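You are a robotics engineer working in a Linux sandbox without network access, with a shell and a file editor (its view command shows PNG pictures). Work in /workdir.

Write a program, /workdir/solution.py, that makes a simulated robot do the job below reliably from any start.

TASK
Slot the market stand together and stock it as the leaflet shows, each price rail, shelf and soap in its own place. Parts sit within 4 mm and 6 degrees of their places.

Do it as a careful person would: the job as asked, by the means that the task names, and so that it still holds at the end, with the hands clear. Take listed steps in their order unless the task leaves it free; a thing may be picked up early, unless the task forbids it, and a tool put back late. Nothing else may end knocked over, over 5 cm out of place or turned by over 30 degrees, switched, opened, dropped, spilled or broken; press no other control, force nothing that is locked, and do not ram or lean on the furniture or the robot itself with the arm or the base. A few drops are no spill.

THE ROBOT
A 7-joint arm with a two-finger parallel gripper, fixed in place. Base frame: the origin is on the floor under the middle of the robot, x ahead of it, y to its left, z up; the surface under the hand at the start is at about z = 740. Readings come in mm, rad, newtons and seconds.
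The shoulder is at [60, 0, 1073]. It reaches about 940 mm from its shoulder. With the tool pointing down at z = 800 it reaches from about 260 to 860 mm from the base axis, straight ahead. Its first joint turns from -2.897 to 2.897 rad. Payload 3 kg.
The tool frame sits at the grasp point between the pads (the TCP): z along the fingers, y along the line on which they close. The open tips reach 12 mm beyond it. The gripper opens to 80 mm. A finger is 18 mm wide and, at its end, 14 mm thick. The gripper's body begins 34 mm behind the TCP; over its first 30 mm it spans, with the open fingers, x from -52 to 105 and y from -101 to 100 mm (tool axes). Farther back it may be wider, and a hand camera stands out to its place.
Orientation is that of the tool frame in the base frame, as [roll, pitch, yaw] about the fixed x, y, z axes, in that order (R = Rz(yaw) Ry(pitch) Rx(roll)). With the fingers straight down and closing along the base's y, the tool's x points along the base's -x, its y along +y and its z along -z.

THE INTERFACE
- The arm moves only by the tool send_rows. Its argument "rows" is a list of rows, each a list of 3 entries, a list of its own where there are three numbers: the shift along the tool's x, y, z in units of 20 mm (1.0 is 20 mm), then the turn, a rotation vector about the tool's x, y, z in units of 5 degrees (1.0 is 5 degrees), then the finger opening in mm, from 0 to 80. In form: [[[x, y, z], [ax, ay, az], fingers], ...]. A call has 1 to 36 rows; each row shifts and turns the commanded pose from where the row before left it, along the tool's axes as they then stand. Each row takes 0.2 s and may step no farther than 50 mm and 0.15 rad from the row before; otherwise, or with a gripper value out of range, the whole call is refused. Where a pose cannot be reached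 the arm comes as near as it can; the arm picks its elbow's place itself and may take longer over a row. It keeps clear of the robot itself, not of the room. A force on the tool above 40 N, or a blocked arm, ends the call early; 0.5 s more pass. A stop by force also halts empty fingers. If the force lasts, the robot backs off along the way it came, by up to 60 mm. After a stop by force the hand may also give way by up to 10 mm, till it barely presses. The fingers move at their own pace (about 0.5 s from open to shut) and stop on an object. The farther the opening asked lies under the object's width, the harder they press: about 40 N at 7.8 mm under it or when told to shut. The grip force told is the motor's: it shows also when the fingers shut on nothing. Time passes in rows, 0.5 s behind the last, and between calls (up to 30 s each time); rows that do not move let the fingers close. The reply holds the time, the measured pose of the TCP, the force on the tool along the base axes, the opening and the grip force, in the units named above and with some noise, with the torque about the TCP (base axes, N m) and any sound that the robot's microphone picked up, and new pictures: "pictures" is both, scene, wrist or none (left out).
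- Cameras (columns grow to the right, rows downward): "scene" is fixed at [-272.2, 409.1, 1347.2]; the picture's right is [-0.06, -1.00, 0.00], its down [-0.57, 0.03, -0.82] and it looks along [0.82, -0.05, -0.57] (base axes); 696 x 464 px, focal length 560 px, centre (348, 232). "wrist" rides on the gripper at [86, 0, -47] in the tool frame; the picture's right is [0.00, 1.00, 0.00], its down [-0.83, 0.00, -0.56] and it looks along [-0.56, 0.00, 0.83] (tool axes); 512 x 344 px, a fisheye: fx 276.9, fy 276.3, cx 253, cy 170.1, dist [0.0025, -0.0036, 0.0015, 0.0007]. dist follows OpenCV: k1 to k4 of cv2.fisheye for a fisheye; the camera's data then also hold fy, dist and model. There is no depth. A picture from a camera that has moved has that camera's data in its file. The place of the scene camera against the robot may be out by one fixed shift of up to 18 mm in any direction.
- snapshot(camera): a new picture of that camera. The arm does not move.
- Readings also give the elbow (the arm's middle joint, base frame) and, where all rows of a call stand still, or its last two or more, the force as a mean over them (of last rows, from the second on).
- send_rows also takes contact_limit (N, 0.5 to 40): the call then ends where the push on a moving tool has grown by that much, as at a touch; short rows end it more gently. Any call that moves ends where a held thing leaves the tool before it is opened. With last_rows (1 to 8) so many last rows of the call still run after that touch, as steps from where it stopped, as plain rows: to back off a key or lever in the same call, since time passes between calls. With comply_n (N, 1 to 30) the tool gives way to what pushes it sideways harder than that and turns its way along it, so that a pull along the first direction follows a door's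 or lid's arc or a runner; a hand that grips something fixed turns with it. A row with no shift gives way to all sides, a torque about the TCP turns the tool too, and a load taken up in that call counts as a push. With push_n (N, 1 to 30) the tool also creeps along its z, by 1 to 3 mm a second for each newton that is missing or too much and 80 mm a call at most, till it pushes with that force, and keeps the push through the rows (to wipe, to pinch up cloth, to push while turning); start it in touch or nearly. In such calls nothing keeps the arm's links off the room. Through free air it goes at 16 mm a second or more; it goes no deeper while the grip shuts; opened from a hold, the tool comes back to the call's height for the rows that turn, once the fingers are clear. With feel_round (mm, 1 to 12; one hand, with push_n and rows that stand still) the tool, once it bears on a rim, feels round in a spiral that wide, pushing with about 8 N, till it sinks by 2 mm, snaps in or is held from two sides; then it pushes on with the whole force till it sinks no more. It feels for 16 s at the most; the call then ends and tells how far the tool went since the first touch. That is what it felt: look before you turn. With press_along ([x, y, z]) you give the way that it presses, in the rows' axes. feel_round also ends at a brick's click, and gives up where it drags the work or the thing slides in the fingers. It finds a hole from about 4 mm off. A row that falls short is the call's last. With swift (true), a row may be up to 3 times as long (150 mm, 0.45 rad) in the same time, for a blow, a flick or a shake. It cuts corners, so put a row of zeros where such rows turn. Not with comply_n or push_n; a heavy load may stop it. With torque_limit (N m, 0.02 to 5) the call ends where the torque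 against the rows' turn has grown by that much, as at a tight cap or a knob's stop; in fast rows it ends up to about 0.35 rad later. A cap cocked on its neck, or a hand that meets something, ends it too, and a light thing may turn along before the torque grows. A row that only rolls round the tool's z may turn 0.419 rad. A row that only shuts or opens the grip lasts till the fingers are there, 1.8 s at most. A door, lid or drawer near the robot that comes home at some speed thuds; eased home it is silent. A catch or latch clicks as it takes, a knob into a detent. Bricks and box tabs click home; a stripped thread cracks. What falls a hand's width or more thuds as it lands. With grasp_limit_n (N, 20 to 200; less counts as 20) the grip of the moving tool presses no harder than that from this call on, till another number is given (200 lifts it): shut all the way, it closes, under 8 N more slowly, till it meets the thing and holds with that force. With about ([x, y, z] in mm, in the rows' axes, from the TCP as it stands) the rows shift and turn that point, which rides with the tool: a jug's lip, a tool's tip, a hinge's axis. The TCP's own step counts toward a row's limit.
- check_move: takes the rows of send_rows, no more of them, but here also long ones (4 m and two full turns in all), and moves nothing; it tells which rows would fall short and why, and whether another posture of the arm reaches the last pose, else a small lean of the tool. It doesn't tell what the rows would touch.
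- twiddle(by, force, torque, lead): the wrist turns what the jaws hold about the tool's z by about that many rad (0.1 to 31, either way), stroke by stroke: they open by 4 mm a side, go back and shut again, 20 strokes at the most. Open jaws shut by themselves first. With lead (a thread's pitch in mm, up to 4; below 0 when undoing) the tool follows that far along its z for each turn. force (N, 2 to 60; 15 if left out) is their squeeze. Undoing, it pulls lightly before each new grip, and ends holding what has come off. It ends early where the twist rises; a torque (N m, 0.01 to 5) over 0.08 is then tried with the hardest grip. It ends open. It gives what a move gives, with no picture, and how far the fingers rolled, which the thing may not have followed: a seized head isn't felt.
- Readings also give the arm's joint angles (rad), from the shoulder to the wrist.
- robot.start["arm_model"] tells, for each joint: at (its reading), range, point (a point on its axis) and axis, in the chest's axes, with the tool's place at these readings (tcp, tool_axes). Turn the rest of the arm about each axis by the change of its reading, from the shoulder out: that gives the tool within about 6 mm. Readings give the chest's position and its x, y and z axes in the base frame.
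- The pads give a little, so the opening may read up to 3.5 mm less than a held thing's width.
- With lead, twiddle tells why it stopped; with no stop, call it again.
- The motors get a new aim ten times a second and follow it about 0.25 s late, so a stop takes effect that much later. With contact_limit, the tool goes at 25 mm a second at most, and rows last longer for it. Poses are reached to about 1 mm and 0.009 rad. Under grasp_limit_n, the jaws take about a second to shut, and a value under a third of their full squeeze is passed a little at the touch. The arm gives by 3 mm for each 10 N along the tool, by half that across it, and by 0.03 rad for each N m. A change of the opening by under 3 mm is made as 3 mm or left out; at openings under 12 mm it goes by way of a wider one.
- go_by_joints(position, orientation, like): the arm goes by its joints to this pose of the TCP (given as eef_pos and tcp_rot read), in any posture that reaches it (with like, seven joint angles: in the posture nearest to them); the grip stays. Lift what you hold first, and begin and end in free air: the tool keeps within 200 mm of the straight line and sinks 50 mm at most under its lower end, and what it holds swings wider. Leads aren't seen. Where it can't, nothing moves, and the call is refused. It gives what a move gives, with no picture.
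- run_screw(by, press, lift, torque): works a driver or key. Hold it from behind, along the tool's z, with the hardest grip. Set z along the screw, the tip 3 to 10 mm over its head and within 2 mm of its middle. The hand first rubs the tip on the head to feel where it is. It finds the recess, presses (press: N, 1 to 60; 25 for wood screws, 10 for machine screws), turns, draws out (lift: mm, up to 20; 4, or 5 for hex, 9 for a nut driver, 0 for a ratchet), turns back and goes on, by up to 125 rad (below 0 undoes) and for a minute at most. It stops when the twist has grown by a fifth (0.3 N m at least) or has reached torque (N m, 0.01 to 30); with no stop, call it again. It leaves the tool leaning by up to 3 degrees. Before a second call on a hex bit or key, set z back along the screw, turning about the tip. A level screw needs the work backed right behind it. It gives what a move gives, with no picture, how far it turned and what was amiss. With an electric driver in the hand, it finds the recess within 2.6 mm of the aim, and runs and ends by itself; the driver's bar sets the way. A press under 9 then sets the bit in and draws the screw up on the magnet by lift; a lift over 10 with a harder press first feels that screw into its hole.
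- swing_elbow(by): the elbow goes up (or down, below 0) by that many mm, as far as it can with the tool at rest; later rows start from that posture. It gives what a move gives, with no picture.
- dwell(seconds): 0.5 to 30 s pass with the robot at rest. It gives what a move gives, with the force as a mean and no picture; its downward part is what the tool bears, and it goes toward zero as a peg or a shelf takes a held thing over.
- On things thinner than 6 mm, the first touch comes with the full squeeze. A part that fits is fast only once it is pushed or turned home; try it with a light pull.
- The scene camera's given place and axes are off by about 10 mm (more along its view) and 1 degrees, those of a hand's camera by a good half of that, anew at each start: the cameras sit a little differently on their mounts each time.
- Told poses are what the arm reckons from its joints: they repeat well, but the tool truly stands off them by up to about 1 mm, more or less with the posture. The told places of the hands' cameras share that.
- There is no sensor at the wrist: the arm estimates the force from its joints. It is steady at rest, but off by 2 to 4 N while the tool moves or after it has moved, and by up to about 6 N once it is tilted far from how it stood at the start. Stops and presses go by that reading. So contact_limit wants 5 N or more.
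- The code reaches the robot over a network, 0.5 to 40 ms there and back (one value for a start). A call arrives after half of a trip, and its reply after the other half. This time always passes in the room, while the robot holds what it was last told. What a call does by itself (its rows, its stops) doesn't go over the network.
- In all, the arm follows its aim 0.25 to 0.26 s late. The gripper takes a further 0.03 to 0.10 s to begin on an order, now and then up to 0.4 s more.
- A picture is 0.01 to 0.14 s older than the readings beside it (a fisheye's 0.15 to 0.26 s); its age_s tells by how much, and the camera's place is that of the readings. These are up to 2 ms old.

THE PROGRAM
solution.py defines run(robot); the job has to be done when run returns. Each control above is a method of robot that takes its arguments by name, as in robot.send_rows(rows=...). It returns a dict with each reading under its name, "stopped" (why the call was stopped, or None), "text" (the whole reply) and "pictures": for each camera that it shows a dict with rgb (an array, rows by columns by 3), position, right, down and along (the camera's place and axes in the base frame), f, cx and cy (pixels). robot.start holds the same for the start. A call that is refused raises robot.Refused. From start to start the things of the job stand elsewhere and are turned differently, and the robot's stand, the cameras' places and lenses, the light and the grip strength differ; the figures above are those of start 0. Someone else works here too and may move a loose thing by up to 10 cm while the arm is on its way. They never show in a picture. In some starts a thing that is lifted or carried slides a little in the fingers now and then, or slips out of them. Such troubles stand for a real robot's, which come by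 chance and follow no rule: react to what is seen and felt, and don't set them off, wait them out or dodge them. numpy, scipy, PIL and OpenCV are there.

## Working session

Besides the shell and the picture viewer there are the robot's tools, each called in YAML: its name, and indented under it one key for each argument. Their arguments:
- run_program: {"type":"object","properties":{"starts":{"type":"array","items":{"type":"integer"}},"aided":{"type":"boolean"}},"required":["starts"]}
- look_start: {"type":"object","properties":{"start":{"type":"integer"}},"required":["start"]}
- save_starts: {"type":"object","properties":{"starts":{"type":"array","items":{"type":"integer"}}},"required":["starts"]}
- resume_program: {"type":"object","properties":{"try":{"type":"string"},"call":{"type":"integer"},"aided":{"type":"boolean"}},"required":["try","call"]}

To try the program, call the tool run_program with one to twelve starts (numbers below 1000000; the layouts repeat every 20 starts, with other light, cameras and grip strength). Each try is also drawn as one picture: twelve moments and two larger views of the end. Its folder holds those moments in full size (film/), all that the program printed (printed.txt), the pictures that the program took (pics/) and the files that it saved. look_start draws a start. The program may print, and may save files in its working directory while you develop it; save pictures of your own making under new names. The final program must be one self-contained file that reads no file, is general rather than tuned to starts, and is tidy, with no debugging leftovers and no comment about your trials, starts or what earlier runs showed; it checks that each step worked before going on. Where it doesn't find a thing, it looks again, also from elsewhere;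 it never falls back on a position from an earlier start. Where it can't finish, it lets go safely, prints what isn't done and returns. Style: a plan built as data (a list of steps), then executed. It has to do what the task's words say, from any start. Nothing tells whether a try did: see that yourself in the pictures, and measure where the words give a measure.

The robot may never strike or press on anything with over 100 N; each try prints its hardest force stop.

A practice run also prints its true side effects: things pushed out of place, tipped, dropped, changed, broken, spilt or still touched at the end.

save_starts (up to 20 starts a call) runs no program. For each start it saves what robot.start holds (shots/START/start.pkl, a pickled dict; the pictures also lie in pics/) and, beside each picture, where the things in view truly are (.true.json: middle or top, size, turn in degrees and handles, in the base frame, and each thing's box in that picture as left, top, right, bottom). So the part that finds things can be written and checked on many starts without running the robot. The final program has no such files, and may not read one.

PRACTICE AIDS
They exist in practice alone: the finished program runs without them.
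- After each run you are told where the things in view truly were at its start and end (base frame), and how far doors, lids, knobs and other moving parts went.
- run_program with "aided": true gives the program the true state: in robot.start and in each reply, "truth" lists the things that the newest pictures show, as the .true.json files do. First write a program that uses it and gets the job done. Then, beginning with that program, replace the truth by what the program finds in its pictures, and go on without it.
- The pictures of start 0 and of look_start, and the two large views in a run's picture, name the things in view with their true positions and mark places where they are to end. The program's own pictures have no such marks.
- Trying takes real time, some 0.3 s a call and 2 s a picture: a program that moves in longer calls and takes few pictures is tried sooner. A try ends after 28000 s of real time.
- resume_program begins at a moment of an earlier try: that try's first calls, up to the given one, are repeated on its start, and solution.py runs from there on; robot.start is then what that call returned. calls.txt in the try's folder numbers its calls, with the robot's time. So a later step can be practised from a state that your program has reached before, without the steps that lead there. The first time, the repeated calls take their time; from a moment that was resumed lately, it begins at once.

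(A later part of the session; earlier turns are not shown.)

View /workdir/v/m8.png

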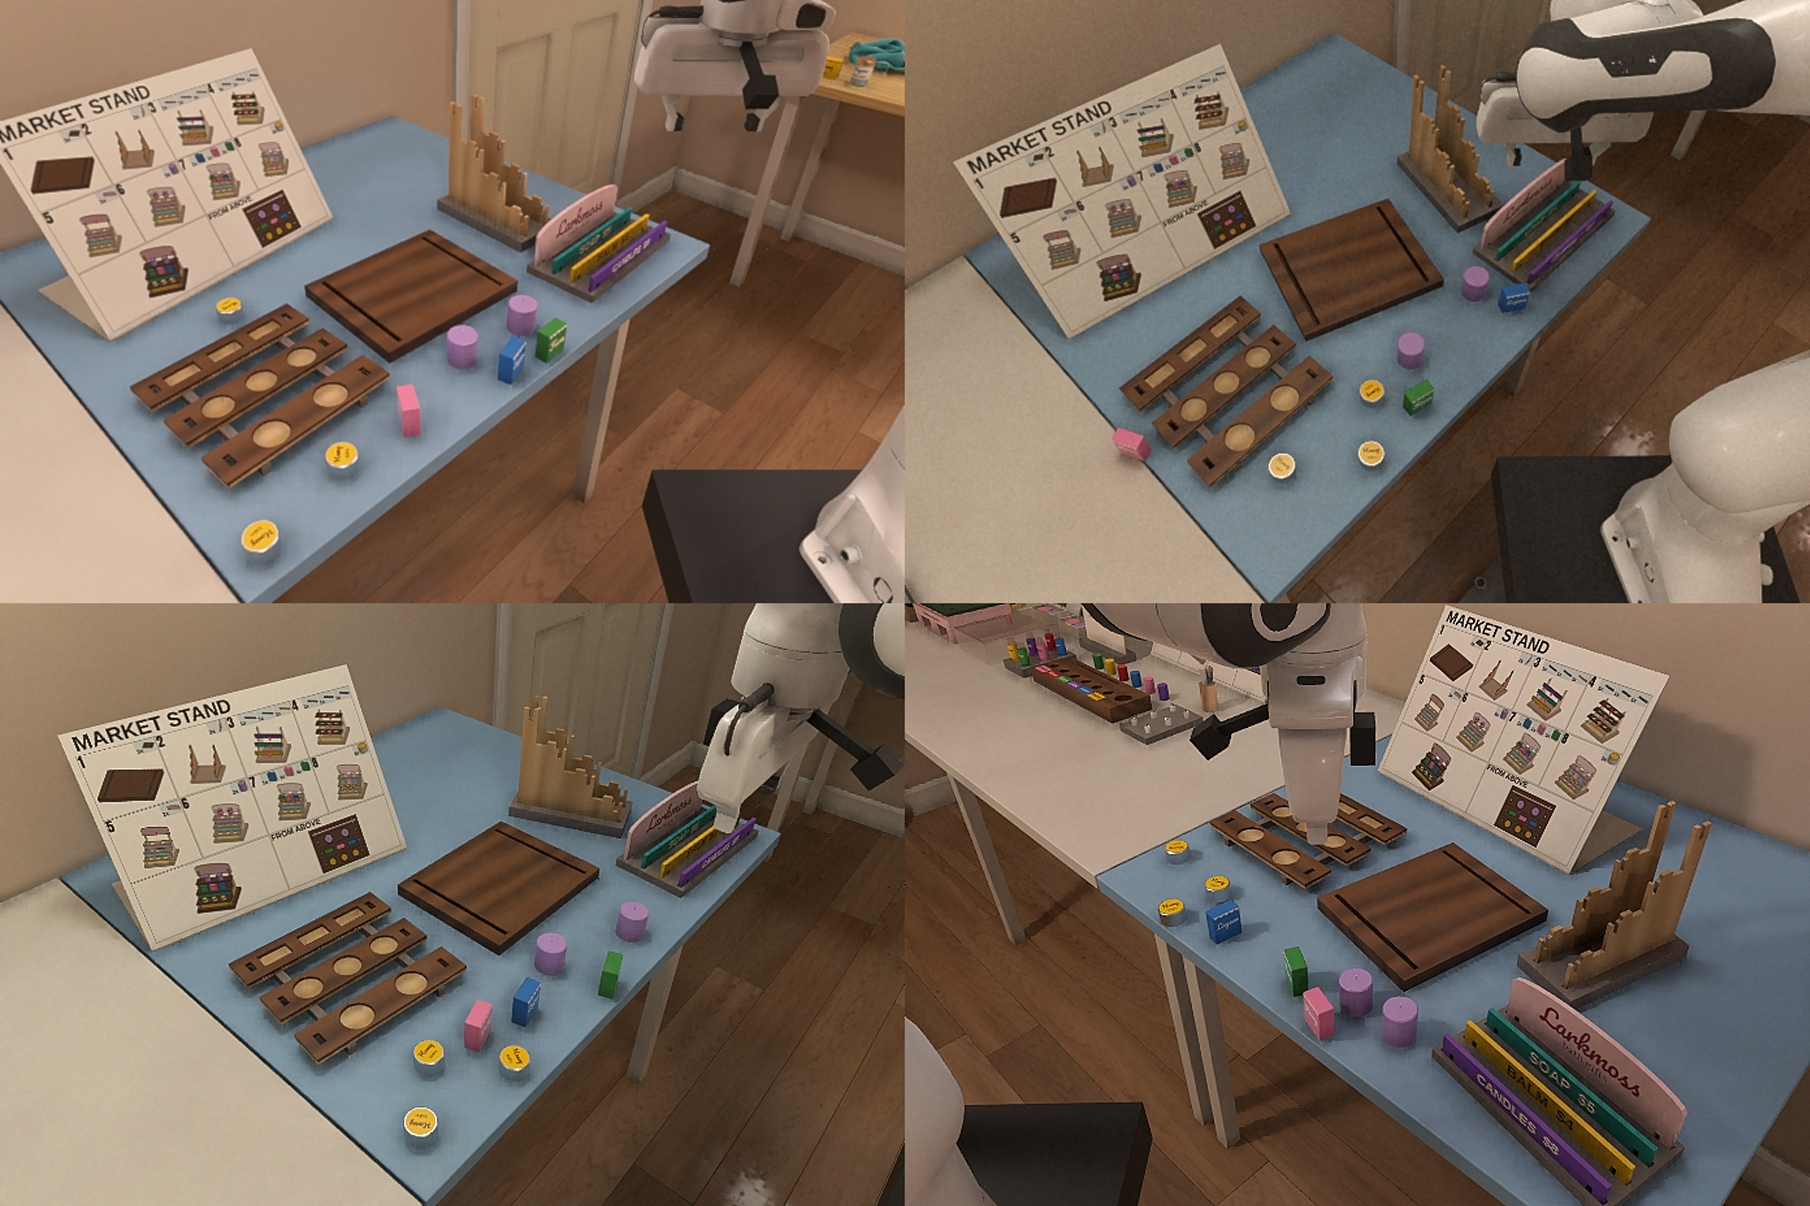

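View /workdir/v/m16.png

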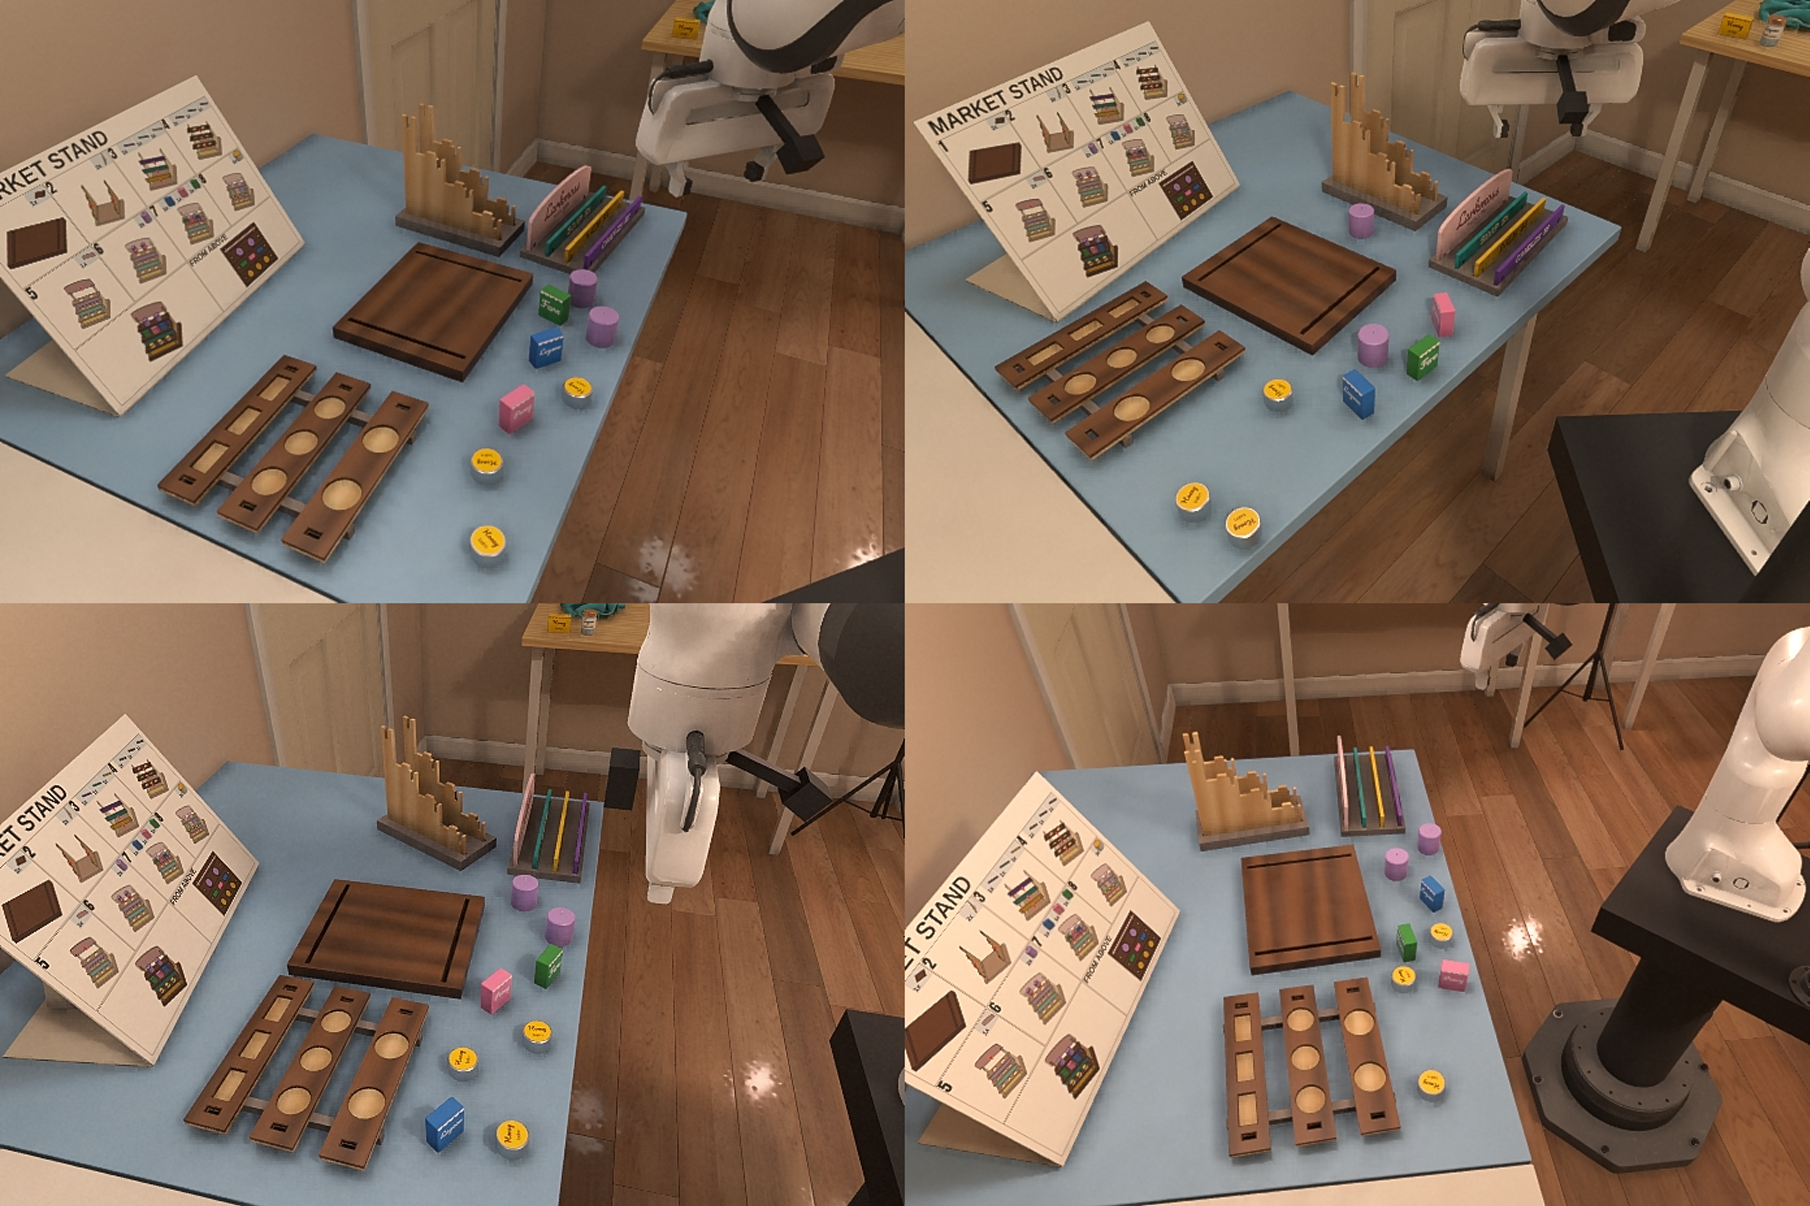

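```bash
cd /workdir; python3 -c "
import json,pickle
names=set()
for i in range(20):
    for c in ('scene','wrist'):
        for t in json.load(open(f'shots/{i}/pics/000_{c}.true.json'))['things']:
            names.add((t['name'],tuple(t['size']),tuple(t['foot_top_z']),tuple(k for k in t)))
            if t['name']=='stand base' and c=='scene': print(i,t)
for n in sorted(names): print(n)
"
```

```text
0 {'name': 'stand base', 'centre': [605.0, 392.0, 750.0], 'size': [244.0, 200.0, 20.0], 'yaw': -45.0, 'tilt': 0, 'foot_top_z': [740.0, 760.0], 'box': [257, 185, 423, 289]}
1 {'name': 'stand base', 'centre': [557.0, 427.0, 750.0], 'size': [244.0, 200.0, 20.0], 'yaw': -126.0, 'tilt': 0, 'foot_top_z': [740.0, 760.0], 'box': [289, 177, 446, 276]}
2 {'name': 'stand base', 'centre': [469.0, 479.0, 750.0], 'size': [244.0, 200.0, 20.0], 'yaw': -44.0, 'tilt': 0, 'foot_top_z': [740.0, 760.0], 'box': [232, 170, 382, 296]}
3 {'name': 'stand base', 'centre': [499.0, 488.0, 750.0], 'size': [244.0, 200.0, 20.0], 'yaw': 40.0, 'tilt': 0, 'foot_top_z': [740.0, 760.0], 'box': [292, 178, 428, 282]}
4 {'name': 'stand base', 'centre': [463.0, 392.0, 750.0], 'size': [244.0, 200.0, 20.0], 'yaw': -45.0, 'tilt': 0, 'foot_top_z': [740.0, 760.0], 'box': [318, 172, 440, 288]}
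5 {'name': 'stand base', 'centre': [533.0, 413.0, 750.0], 'size': [244.0, 200.0, 20.0], 'yaw': -46.0, 'tilt': 0, 'foot_top_z': [740.0, 760.0], 'box': [252, 172, 375, 283]}
6 {'name': 'stand base', 'centre': [559.0, 326.0, 750.0], 'size': [244.0, 200.0, 20.0], 'yaw': -45.0, 'tilt': 0, 'foot_top_z': [740.0, 760.0], 'box': [336, 205, 466, 294]}
7 {'name': 'stand base', 'centre': [602.0, 519.0, 750.0], 'size': [244.0, 200.0, 20.0], 'yaw': -49.0, 'tilt': 0, 'foot_top_z': [740.0, 760.0], 'box': [349, 207, 461, 311]}
8 {'name': 'stand base', 'centre': [494.0, 492.0, 750.0], 'size': [244.0, 200.0, 20.0], 'yaw': -48.0, 'tilt': 0, 'foot_top_z': [740.0, 760.0], 'box': [234, 176, 399, 280]}
9 {'name': 'stand base', 'centre': [496.0, 421.0, 750.0], 'size': [244.0, 200.0, 20.0], 'yaw': 115.0, 'tilt': 0, 'foot_top_z': [740.0, 760.0], 'box': [272, 152, 415, 263]}
10 {'name': 'stand base', 'centre': [765.0, -9.0, 750.0], 'size': [244.0, 200.0, 20.0], 'yaw': -91.0, 'tilt': 0, 'foot_top_z': [740.0, 760.0], 'box': [306, 168, 461, 271]}
11 {'name': 'stand base', 'centre': [497.0, 524.0, 750.0], 'size': [244.0, 200.0, 20.0], 'yaw': -147.0, 'tilt': 0, 'foot_top_z': [740.0, 760.0], 'box': [317, 184, 495, 299]}
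12 {'name': 'stand base', 'centre': [539.0, 379.0, 750.0], 'size': [244.0, 200.0, 20.0], 'yaw': -39.0, 'tilt': 0, 'foot_top_z': [740.0, 760.0], 'box': [367, 177, 504, 283]}
13 {'name': 'stand base', 'centre': [552.0, 489.0, 750.0], 'size': [244.0, 200.0, 20.0], 'yaw': -50.0, 'tilt': 0, 'foot_top_z': [740.0, 760.0], 'box': [257, 194, 400, 296]}
14 {'name': 'stand base', 'centre': [511.0, 445.0, 750.0], 'size': [244.0, 200.0, 20.0], 'yaw': -52.0, 'tilt': 0, 'foot_top_z': [740.0, 760.0], 'box': [208, 182, 389, 313]}
15 {'name': 'stand base', 'centre': [619.0, 481.0, 750.0], 'size': [244.0, 200.0, 20.0], 'yaw': -44.0, 'tilt': 0, 'foot_top_z': [740.0, 760.0], 'box': [238, 191, 350, 279]}
16 {'name': 'stand base', 'centre': [696.0, 331.0, 750.0], 'size': [244.0, 200.0, 20.0], 'yaw': -46.0, 'tilt': 0, 'foot_top_z': [740.0, 760.0], 'box': [256, 186, 410, 294]}
17 {'name': 'stand base', 'centre': [435.0, 544.0, 750.0], 'size': [244.0, 200.0, 20.0], 'yaw': -129.0, 'tilt': 0, 'foot_top_z': [740.0, 760.0], 'box': [213, 166, 378, 274]}
18 {'name': 'stand base', 'centre': [783.0, -132.0, 750.0], 'size': [244.0, 200.0, 20.0], 'yaw': 2.0, 'tilt': 0, 'foot_top_z': [740.0, 760.0], 'box': [221, 212, 373, 305]}
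19 {'name': 'stand base', 'centre': [540.0, 526.0, 750.0], 'size': [244.0, 200.0, 20.0], 'yaw': -41.0, 'tilt': 0, 'foot_top_z': [740.0, 760.0], 'box': [258, 185, 366, 287]}
('arched sign', (224.0, 6.0, 80.0), (744.0, 824.0), ('name', 'centre', 'size', 'yaw', 'tilt', 'foot_top_z'))
('arched sign', (224.0, 6.0, 80.0), (744.0, 824.0), ('name', 'centre', 'size', 'yaw', 'tilt', 'foot_top_z', 'box'))
('balm tin', (36.0, 36.0, 22.0), (740.0, 762.0), ('name', 'centre', 'size', 'yaw', 'tilt', 'foot_top_z'))
('balm tin', (36.0, 36.0, 22.0), (740.0, 762.0), ('name', 'centre', 'size', 'yaw', 'tilt', 'foot_top_z', 'box'))
('candle shelf', (230.0, 50.0, 9.0), (754.0, 763.0), ('name', 'centre', 'size', 'yaw', 'tilt', 'foot_top_z'))
('candle shelf', (230.0, 50.0, 9.0), (754.0, 763.0), ('name', 'centre', 'size', 'yaw', 'tilt', 'foot_top_z', 'box'))
('guest soap', (40.0, 20.0, 46.0), (740.0, 786.0), ('name', 'centre', 'size', 'yaw', 'tilt', 'foot_top_z'))
('guest soap', (40.0, 20.0, 46.0), (740.0, 786.0), ('name', 'centre', 'size', 'yaw', 'tilt', 'foot_top_z', 'box'))
('price rail', (224.0, 6.0, 34.0), (744.0, 778.0), ('name', 'centre', 'size', 'yaw', 'tilt', 'foot_top_z'))
('price rail', (224.0, 6.0, 34.0), (744.0, 778.0), ('name', 'centre', 'size', 'yaw', 'tilt', 'foot_top_z', 'box'))
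('soap shelf', (230.0, 50.0, 9.0), (754.0, 763.0), ('name', 'centre', 'size', 'yaw', 'tilt', 'foot_top_z'))
('soap shelf', (230.0, 50.0, 9.0), (754.0, 763.0), ('name', 'centre', 'size', 'yaw', 'tilt', 'foot_top_z', 'box'))
('stand base', (244.0, 200.0, 20.0), (740.0, 760.0), ('name', 'centre', 'size', 'yaw', 'tilt', 'foot_top_z', 'box'))
('stepped side panel', (6.0, 180.0, 191.0), (744.0, 935.0), ('name', 'centre', 'size', 'yaw', 'tilt', 'foot_top_z', 'box'))
('tin shelf', (230.0, 50.0, 9.0), (754.0, 763.0), ('name', 'centre', 'size', 'yaw', 'tilt', 'foot_top_z'))
('tin shelf', (230.0, 50.0, 9.0), (754.0, 763.0), ('name', 'centre', 'size', 'yaw', 'tilt', 'foot_top_z', 'box'))
```

look_start:
  start: 11

```text
time_s: 0.0
eef_pos: [355.2, 330.5, 1035.1]
tcp_rot: [3.141, 0.0, -3.141]
force: [0.0, 0.0, 0.0]
torque: [0.0, 0.0, 0.0]
opening: 80.2
finger_force: 0.1
joint angles: [0.932, -0.271, -0.089, 2.464, -0.028, 0.946, 0.864]
elbow: [63.0, -9.1, 1399.0]
chest position: [-0.1, -0.2, 1073.1]
chest axes: [[1.0, 0.0, 0.0], [0.0, 1.0, 0.0], [0.0, 0.0, 1.0]]
pictures: runs/002_start11/pics/000_scene.png, runs/002_start11/pics/000_wrist.png
```

View /workdir/runs/002_start11/pics/000_scene.png

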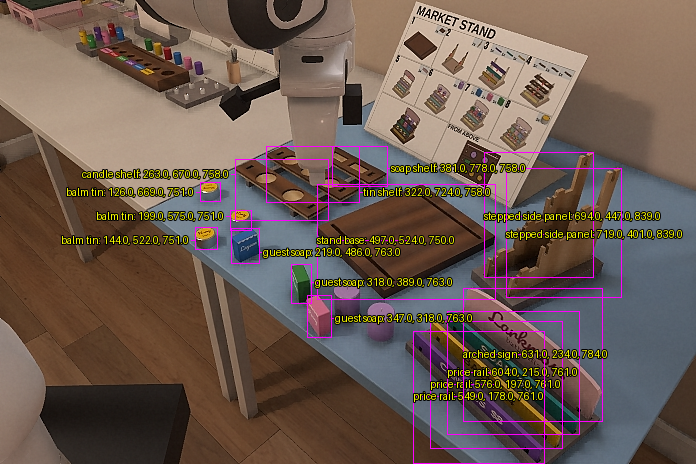

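```bash
mkdir -p /workdir/dev && cd /workdir && cat > dev/explib.py <<'EOF'
import numpy as np, pickle, time
from scipy.spatial.transform import Rotation as Rot
def rpy(a): return Rot.from_euler('xyz',a).as_matrix()
def Rz(d): return Rot.from_euler('z',d,degrees=True).as_matrix()
def Ry(d): return Rot.from_euler('y',d,degrees=True).as_matrix()
def Rx(d): return Rot.from_euler('x',d,degrees=True).as_matrix()
DOWN=np.diag([-1.,1,-1])
CAMP=np.array([86.,0,-47])
CAMA=np.array([-0.5622,0,0.827])
class Arm:
    def __init__(s,robot):
        s.r=robot; s.last=robot.start; s.p=np.array(robot.start['eef_pos'],float); s.R=rpy(robot.start['tcp_rot']); s.g=80; s.log=[]
    def rows(s,p,R,step=45,ang=0.14,g=None):
        rv=Rot.from_matrix(s.R.T@R).as_rotvec()
        n=max(1,int(np.ceil(max(np.linalg.norm(p-s.p)/step,np.linalg.norm(rv)/ang))))
        out=[];pp,RR=s.p,s.R
        for i in range(1,n+1):
            p2=s.p+(p-s.p)*i/n; R2=s.R@Rot.from_rotvec(rv*i/n).as_matrix()
            out.append([list(map(float,RR.T@(p2-pp)/20)),list(map(float,Rot.from_matrix(RR.T@R2).as_rotvec(degrees=True)/5)),float(s.g if g is None else g)])
            pp,RR=p2,R2
        return out
    def go(s,p,R,step=45,ang=0.14,g=None,pic='none',**kw):
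        p=np.array(p,float)
        if g is not None: s.g=g
        rows=s.rows(p,R,step,ang)
        while rows:
            r=s.r.send_rows(rows=rows[:36],pictures='none',**kw); rows=rows[36:]
            if r['stopped']: break
        s.last=r
        pm=np.array(r['eef_pos']);Rm=rpy(r['tcp_rot'])
        print('go',p.round(1),'err',(pm-p).round(2),Rot.from_matrix(Rm@R.T).as_rotvec(degrees=True).round(2),r['stopped'],'F',r['force'],'op',r['opening'],r['finger_force'],'q',r['joint angles'],'t',r['time_s'])
        s.p,s.R=p,R
        if r['stopped'] or np.linalg.norm(pm-p)>3: print(r['text']); s.p,s.R=pm,Rm
        return r
    def snap(s,cam='wrist',tag=''):
        r=s.r.snapshot(camera=cam)
        s.log.append((tag,r))
        return r
    def look(s,target,dist,az,el,tag=''):
        "camera looks at target from dist, heading az (deg), el below horizontal"
        R=Rz(az)@Ry(el-55.8)@DOWN
        c=np.array(target,float)-dist*(R@CAMA)
        s.go(c-R@CAMP,R)
        return s.snap(tag=tag)
    def save(s,name='log.pkl'):
        pickle.dump(s.log,open(name,'wb'))
EOF
cat > dev/e1.py <<'EOF'
def run(robot):
    a=Arm(robot)
    a.log.append(('start',robot.start))
    B=[605,392,760]
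    a.look(B,330,45,75,'base1')
    print(a.log[-1][1]['text']); print(a.log[-1][1].keys())
    a.look(B,250,45,56,'base2')
    a.look([605-70,392+70,760],180,45,80,'grooveL')
    a.look([605+70,392-70,760],200,45,80,'grooveR')
    a.go([560,420,1050],Rz(0)@DOWN)
    a.look([782,270,840],260,-61,50,'panel1')
    a.look([782,270,840],220,-61,35,'panel2')
    a.go([600,250,1050],Rz(0)@DOWN)
    a.look([690,75,770],230,39,45,'rails1')
    a.look([690,75,770],230,39,80,'rails2')
    a.look([610,110,770],160,39,50,'rails3')
    a.go([500,350,1050],Rz(30)@DOWN)
    a.look([412,606,760],260,50,75,'shelves1')
    a.look([412-60,606+50,760],170,50,70,'shelves2')
    a.look([600,760,860],300,60,35,'leaflet')
    a.save()
EOF
cat dev/explib.py dev/e1.py > solution.py
```

```text
(no output)
```

run_program:
  starts: [0]
  aided: true

```text
start 0: the program ran to its end; ended at 29 s after 27 calls; force stops 0; side effects: none; picture: runs/003_start0/film.png
truly, at the start (base frame, mm): stand base middle [605.0, 392.0, 750.0], turned -45.0 degrees; stepped side panel middle [782.0, 270.0, 839.0], turned -61.0 degrees; stepped side panel middle [808.0, 224.0, 839.0], turned -61.0 degrees; price rail middle [676.0, 65.0, 761.0], turned -51.0 degrees; price rail middle [701.0, 86.0, 761.0], turned -51.0 degrees; price rail middle [650.0, 44.0, 761.0], turned -51.0 degrees; arched sign middle [727.0, 107.0, 784.0], turned -51.0 degrees; tin shelf middle [412.0, 606.0, 758.0], turned -40.0 degrees; soap shelf middle [463.0, 668.0, 758.0], turned -40.0 degrees; candle shelf middle [361.0, 545.0, 758.0], turned -40.0 degrees; balm tin middle [222.0, 569.0, 751.0], turned -122.0 degrees; guest soap middle [513.0, 241.0, 763.0], turned 46.0 degrees; balm tin middle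 [288.0, 470.0, 751.0], turned -145.0 degrees; guest soap middle [321.0, 410.0, 763.0], turned -113.0 degrees; balm tin middle [402.0, 388.0, 751.0], turned 75.0 degrees; guest soap middle [437.0, 275.0, 763.0], turned 119.0 degrees
truly, at the end (base frame, mm): stand base middle [605.0, 392.0, 750.0], turned -45.0 degrees; stepped side panel middle [782.0, 270.0, 839.0], turned -61.0 degrees; stepped side panel middle [808.0, 224.0, 839.0], turned -61.0 degrees; price rail middle [676.0, 65.0, 761.0], turned -51.0 degrees; price rail middle [701.0, 86.0, 761.0], turned -51.0 degrees; price rail middle [650.0, 44.0, 761.0], turned -51.0 degrees; arched sign middle [727.0, 107.0, 784.0], turned -51.0 degrees; tin shelf middle [412.0, 606.0, 758.0], turned -40.0 degrees; soap shelf middle [463.0, 668.0, 758.0], turned -40.0 degrees; candle shelf middle [361.0, 545.0, 758.0], turned -40.0 degrees; balm tin middle [222.0, 569.0, 751.0], turned -122.0 degrees; guest soap middle [513.0, 241.0, 763.0], turned 46.0 degrees; balm tin middle [288.0, 470.0, 751.0], turned -145.0 degrees; guest soap middle [321.0, 410.0, 763.0], turned -113.0 degrees; balm tin middle [402.0, 388.0, 751.0], turned 75.0 degrees; guest soap middle [437.0, 275.0, 763.0], turned 119.0 degrees
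go [ 591.1  378.1 1006.1] err [-0.27  0.93  0.23] [-0.01 -0.02  0.02] None F [0.2, -0.6, -0.6] op 80.1 0.0 q [0.679, 0.606, -0.061, 1.319, -0.017, 1.548, -0.159] t 2.7
taken
dict_keys(['stopped', 'text', 'taken', 'truth', 'pictures'])
go [566.8 353.8 919.9] err [-0.22 -0.02 -0.54] [0.   0.13 0.13] None F [1.0, -0.4, -1.5] op 80.1 0.1 q [0.649, 0.393, -0.042, 1.944, 0.024, 0.812, -0.194] t 4.6
go [554.7 481.7 859.1] err [-0.02 -0.12  1.26] [-0.07 -0.34 -0.14] None F [0.9, -1.2, 0.9] op 80.1 0.1 q [0.791, 1.009, -0.03, 0.997, 0.016, 1.557, -0.016] t 6.0
go [692.3 339.3 878.8] err [ 0.53  0.73 -0.43] [ 0.24 -0.2  -0.17] None F [0.1, -1.0, -0.6] op 80.1 0.0 q [0.553, 1.222, -0.086, 0.565, -0.03, 1.758, -0.274] t 7.6
go [ 560.  420. 1050.] err [-0.1  0.   0.3] [-0.03 -0.17 -0.21] None F [0.9, -0.7, -0.5] op 80.1 0.0 q [0.813, 0.335, -0.131, 1.676, 0.045, 1.131, 0.674] t 9.8
go [ 744.7  337.2 1001.1] err [0.15 0.39 0.02] [-0.19  0.13 -0.02] None F [-0.9, 0.0, -1.2] op 80.1 0.2 q [0.693, 0.827, -0.36, 1.051, 0.166, 1.299, 1.464] t 12.0
go [741.7 342.7 952.8] err [ 1.11 -0.52  1.54] [ 0.25 -0.21 -0.28] None F [0.2, -1.2, 2.7] op 80.1 0.1 q [0.827, 0.887, -0.459, 1.134, -0.012, 1.18, 1.599] t 13.0
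go [ 600.  250. 1050.] err [0.4 0.1 0.6] [ 0.21 -0.11  0.02] None F [0.8, -0.5, 0.1] op 80.1 0.1 q [0.689, 0.164, -0.269, 1.92, 0.052, 1.061, 0.396] t 15.3
go [636.1  31.3 902.6] err [0.51 1.06 0.64] [ 0.1   0.19 -0.14] None F [0.7, 0.1, -0.4] op 80.1 0.1 q [0.335, 0.29, -0.284, 2.217, 0.386, 0.525, -0.934] t 17.8
go [704.9  87.1 918.4] err [0.28 0.61 0.52] [ 0.15 -0.13 -0.25] None F [-0.3, -1.5, -1.1] op 80.1 0.1 q [0.456, 0.74, -0.361, 1.384, 0.031, 1.417, -0.548] t 19.4
go [600.2 102.1 854.5] err [-0.54  1.    0.22] [-0.18 -0.28 -0.04] None F [1.1, 0.7, -1.3] op 80.1 0.0 q [0.436, 0.342, -0.236, 2.285, 0.279, 0.443, -0.71] t 20.8
go [ 500.  350. 1050.] err [ 0.9 -0.5  0.2] [ 0.17 -0.1   0.11] None F [0.7, 0.4, -0.9] op 80.1 0.0 q [0.787, 0.063, -0.119, 2.047, 0.01, 1.028, 0.136] t 23.7
go [411.  604.8 938.5] err [ 0.51 -0.4  -0.36] [-0.05 -0.07  0.14] None F [0.0, 1.2, -0.9] op 80.1 0.2 q [1.014, 0.866, 0.026, 1.051, 0.031, 1.557, 0.154] t 25.7
go [360.8 666.5 853.1] err [ 0.41 -0.58 -0.78] [0.05 0.07 0.09] None F [2.0, -1.2, -1.1] op 80.1 0.0 q [1.101, 1.021, 0.049, 1.004, 0.023, 1.356, 0.251] t 27.0
go [ 525.7  631.2 1018.6] err [ 1.24 -0.34  0.56] [-0.06  0.13  0.11] None F [-0.7, -0.5, -0.1] op 80.1 0.1 q [0.906, 0.618, 0.03, 1.424, 0.042, 0.742, -0.148] t 28.8
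```

```bash
cd /workdir; ls runs/003_start0 runs/003_start0/pics; head -5 runs/003_start0/calls.txt; cat > dev/mont.py <<'EOF'
import cv2,numpy as np,sys
def mont(files,out,cols=2,sc=1.8):
    ims=[cv2.imread(f) if isinstance(f,str) else f for f in files]
    h=max(i.shape[0] for i in ims); w=max(i.shape[1] for i in ims)
    ims=[cv2.copyMakeBorder(i,0,h-i.shape[0],0,w-i.shape[1],cv2.BORDER_CONSTANT) for i in ims]
    while len(ims)%cols: ims.append(np.zeros_like(ims[0]))
    m=np.vstack([np.hstack(ims[i:i+cols]) for i in range(0,len(ims),cols)])
    cv2.imwrite(out,cv2.resize(m,None,fx=sc,fy=sc,interpolation=cv2.INTER_CUBIC))
if __name__=='__main__':
    mont(sys.argv[4:],sys.argv[1],int(sys.argv[2]),float(sys.argv[3]))
EOF
P=(runs/003_start0/pics/*wrist.png); echo ${P[@]}; python3 dev/mont.py v/a.png 2 1.8 ${P[@]:1:4}; python3 dev/mont.py v/b.png 2 1.8 ${P[@]:5:4};  python3 dev/mont.py v/c.png 2 1.8 ${P[@]:9:4}
```

```text
runs/003_start0:
calls.txt
film
film.png
log.pkl
pics
printed.txt
solution.py

runs/003_start0/pics:
000_scene.json
000_scene.png
000_wrist.json
000_wrist.png
002_wrist.json
002_wrist.png
004_wrist.json
004_wrist.png
007_wrist.json
007_wrist.png
009_wrist.json
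009_wrist.png
013_wrist.json
013_wrist.png
015_wrist.json
015_wrist.png
019_wrist.json
019_wrist.png
021_wrist.json
021_wrist.png
023_wrist.json
023_wrist.png
027_wrist.json
027_wrist.png
029_wrist.json
029_wrist.png
032_wrist.json
032_wrist.png
1 2.7 s send_rows
2 2.7 s snapshot
3 4.6 s send_rows
4 4.6 s snapshot
5 6.0 s send_rows
runs/003_start0/pics/000_wrist.png runs/003_start0/pics/002_wrist.png runs/003_start0/pics/004_wrist.png runs/003_start0/pics/007_wrist.png runs/003_start0/pics/009_wrist.png runs/003_start0/pics/013_wrist.png runs/003_start0/pics/015_wrist.png runs/003_start0/pics/019_wrist.png runs/003_start0/pics/021_wrist.png runs/003_start0/pics/023_wrist.png runs/003_start0/pics/027_wrist.png runs/003_start0/pics/029_wrist.png runs/003_start0/pics/032_wrist.png
```

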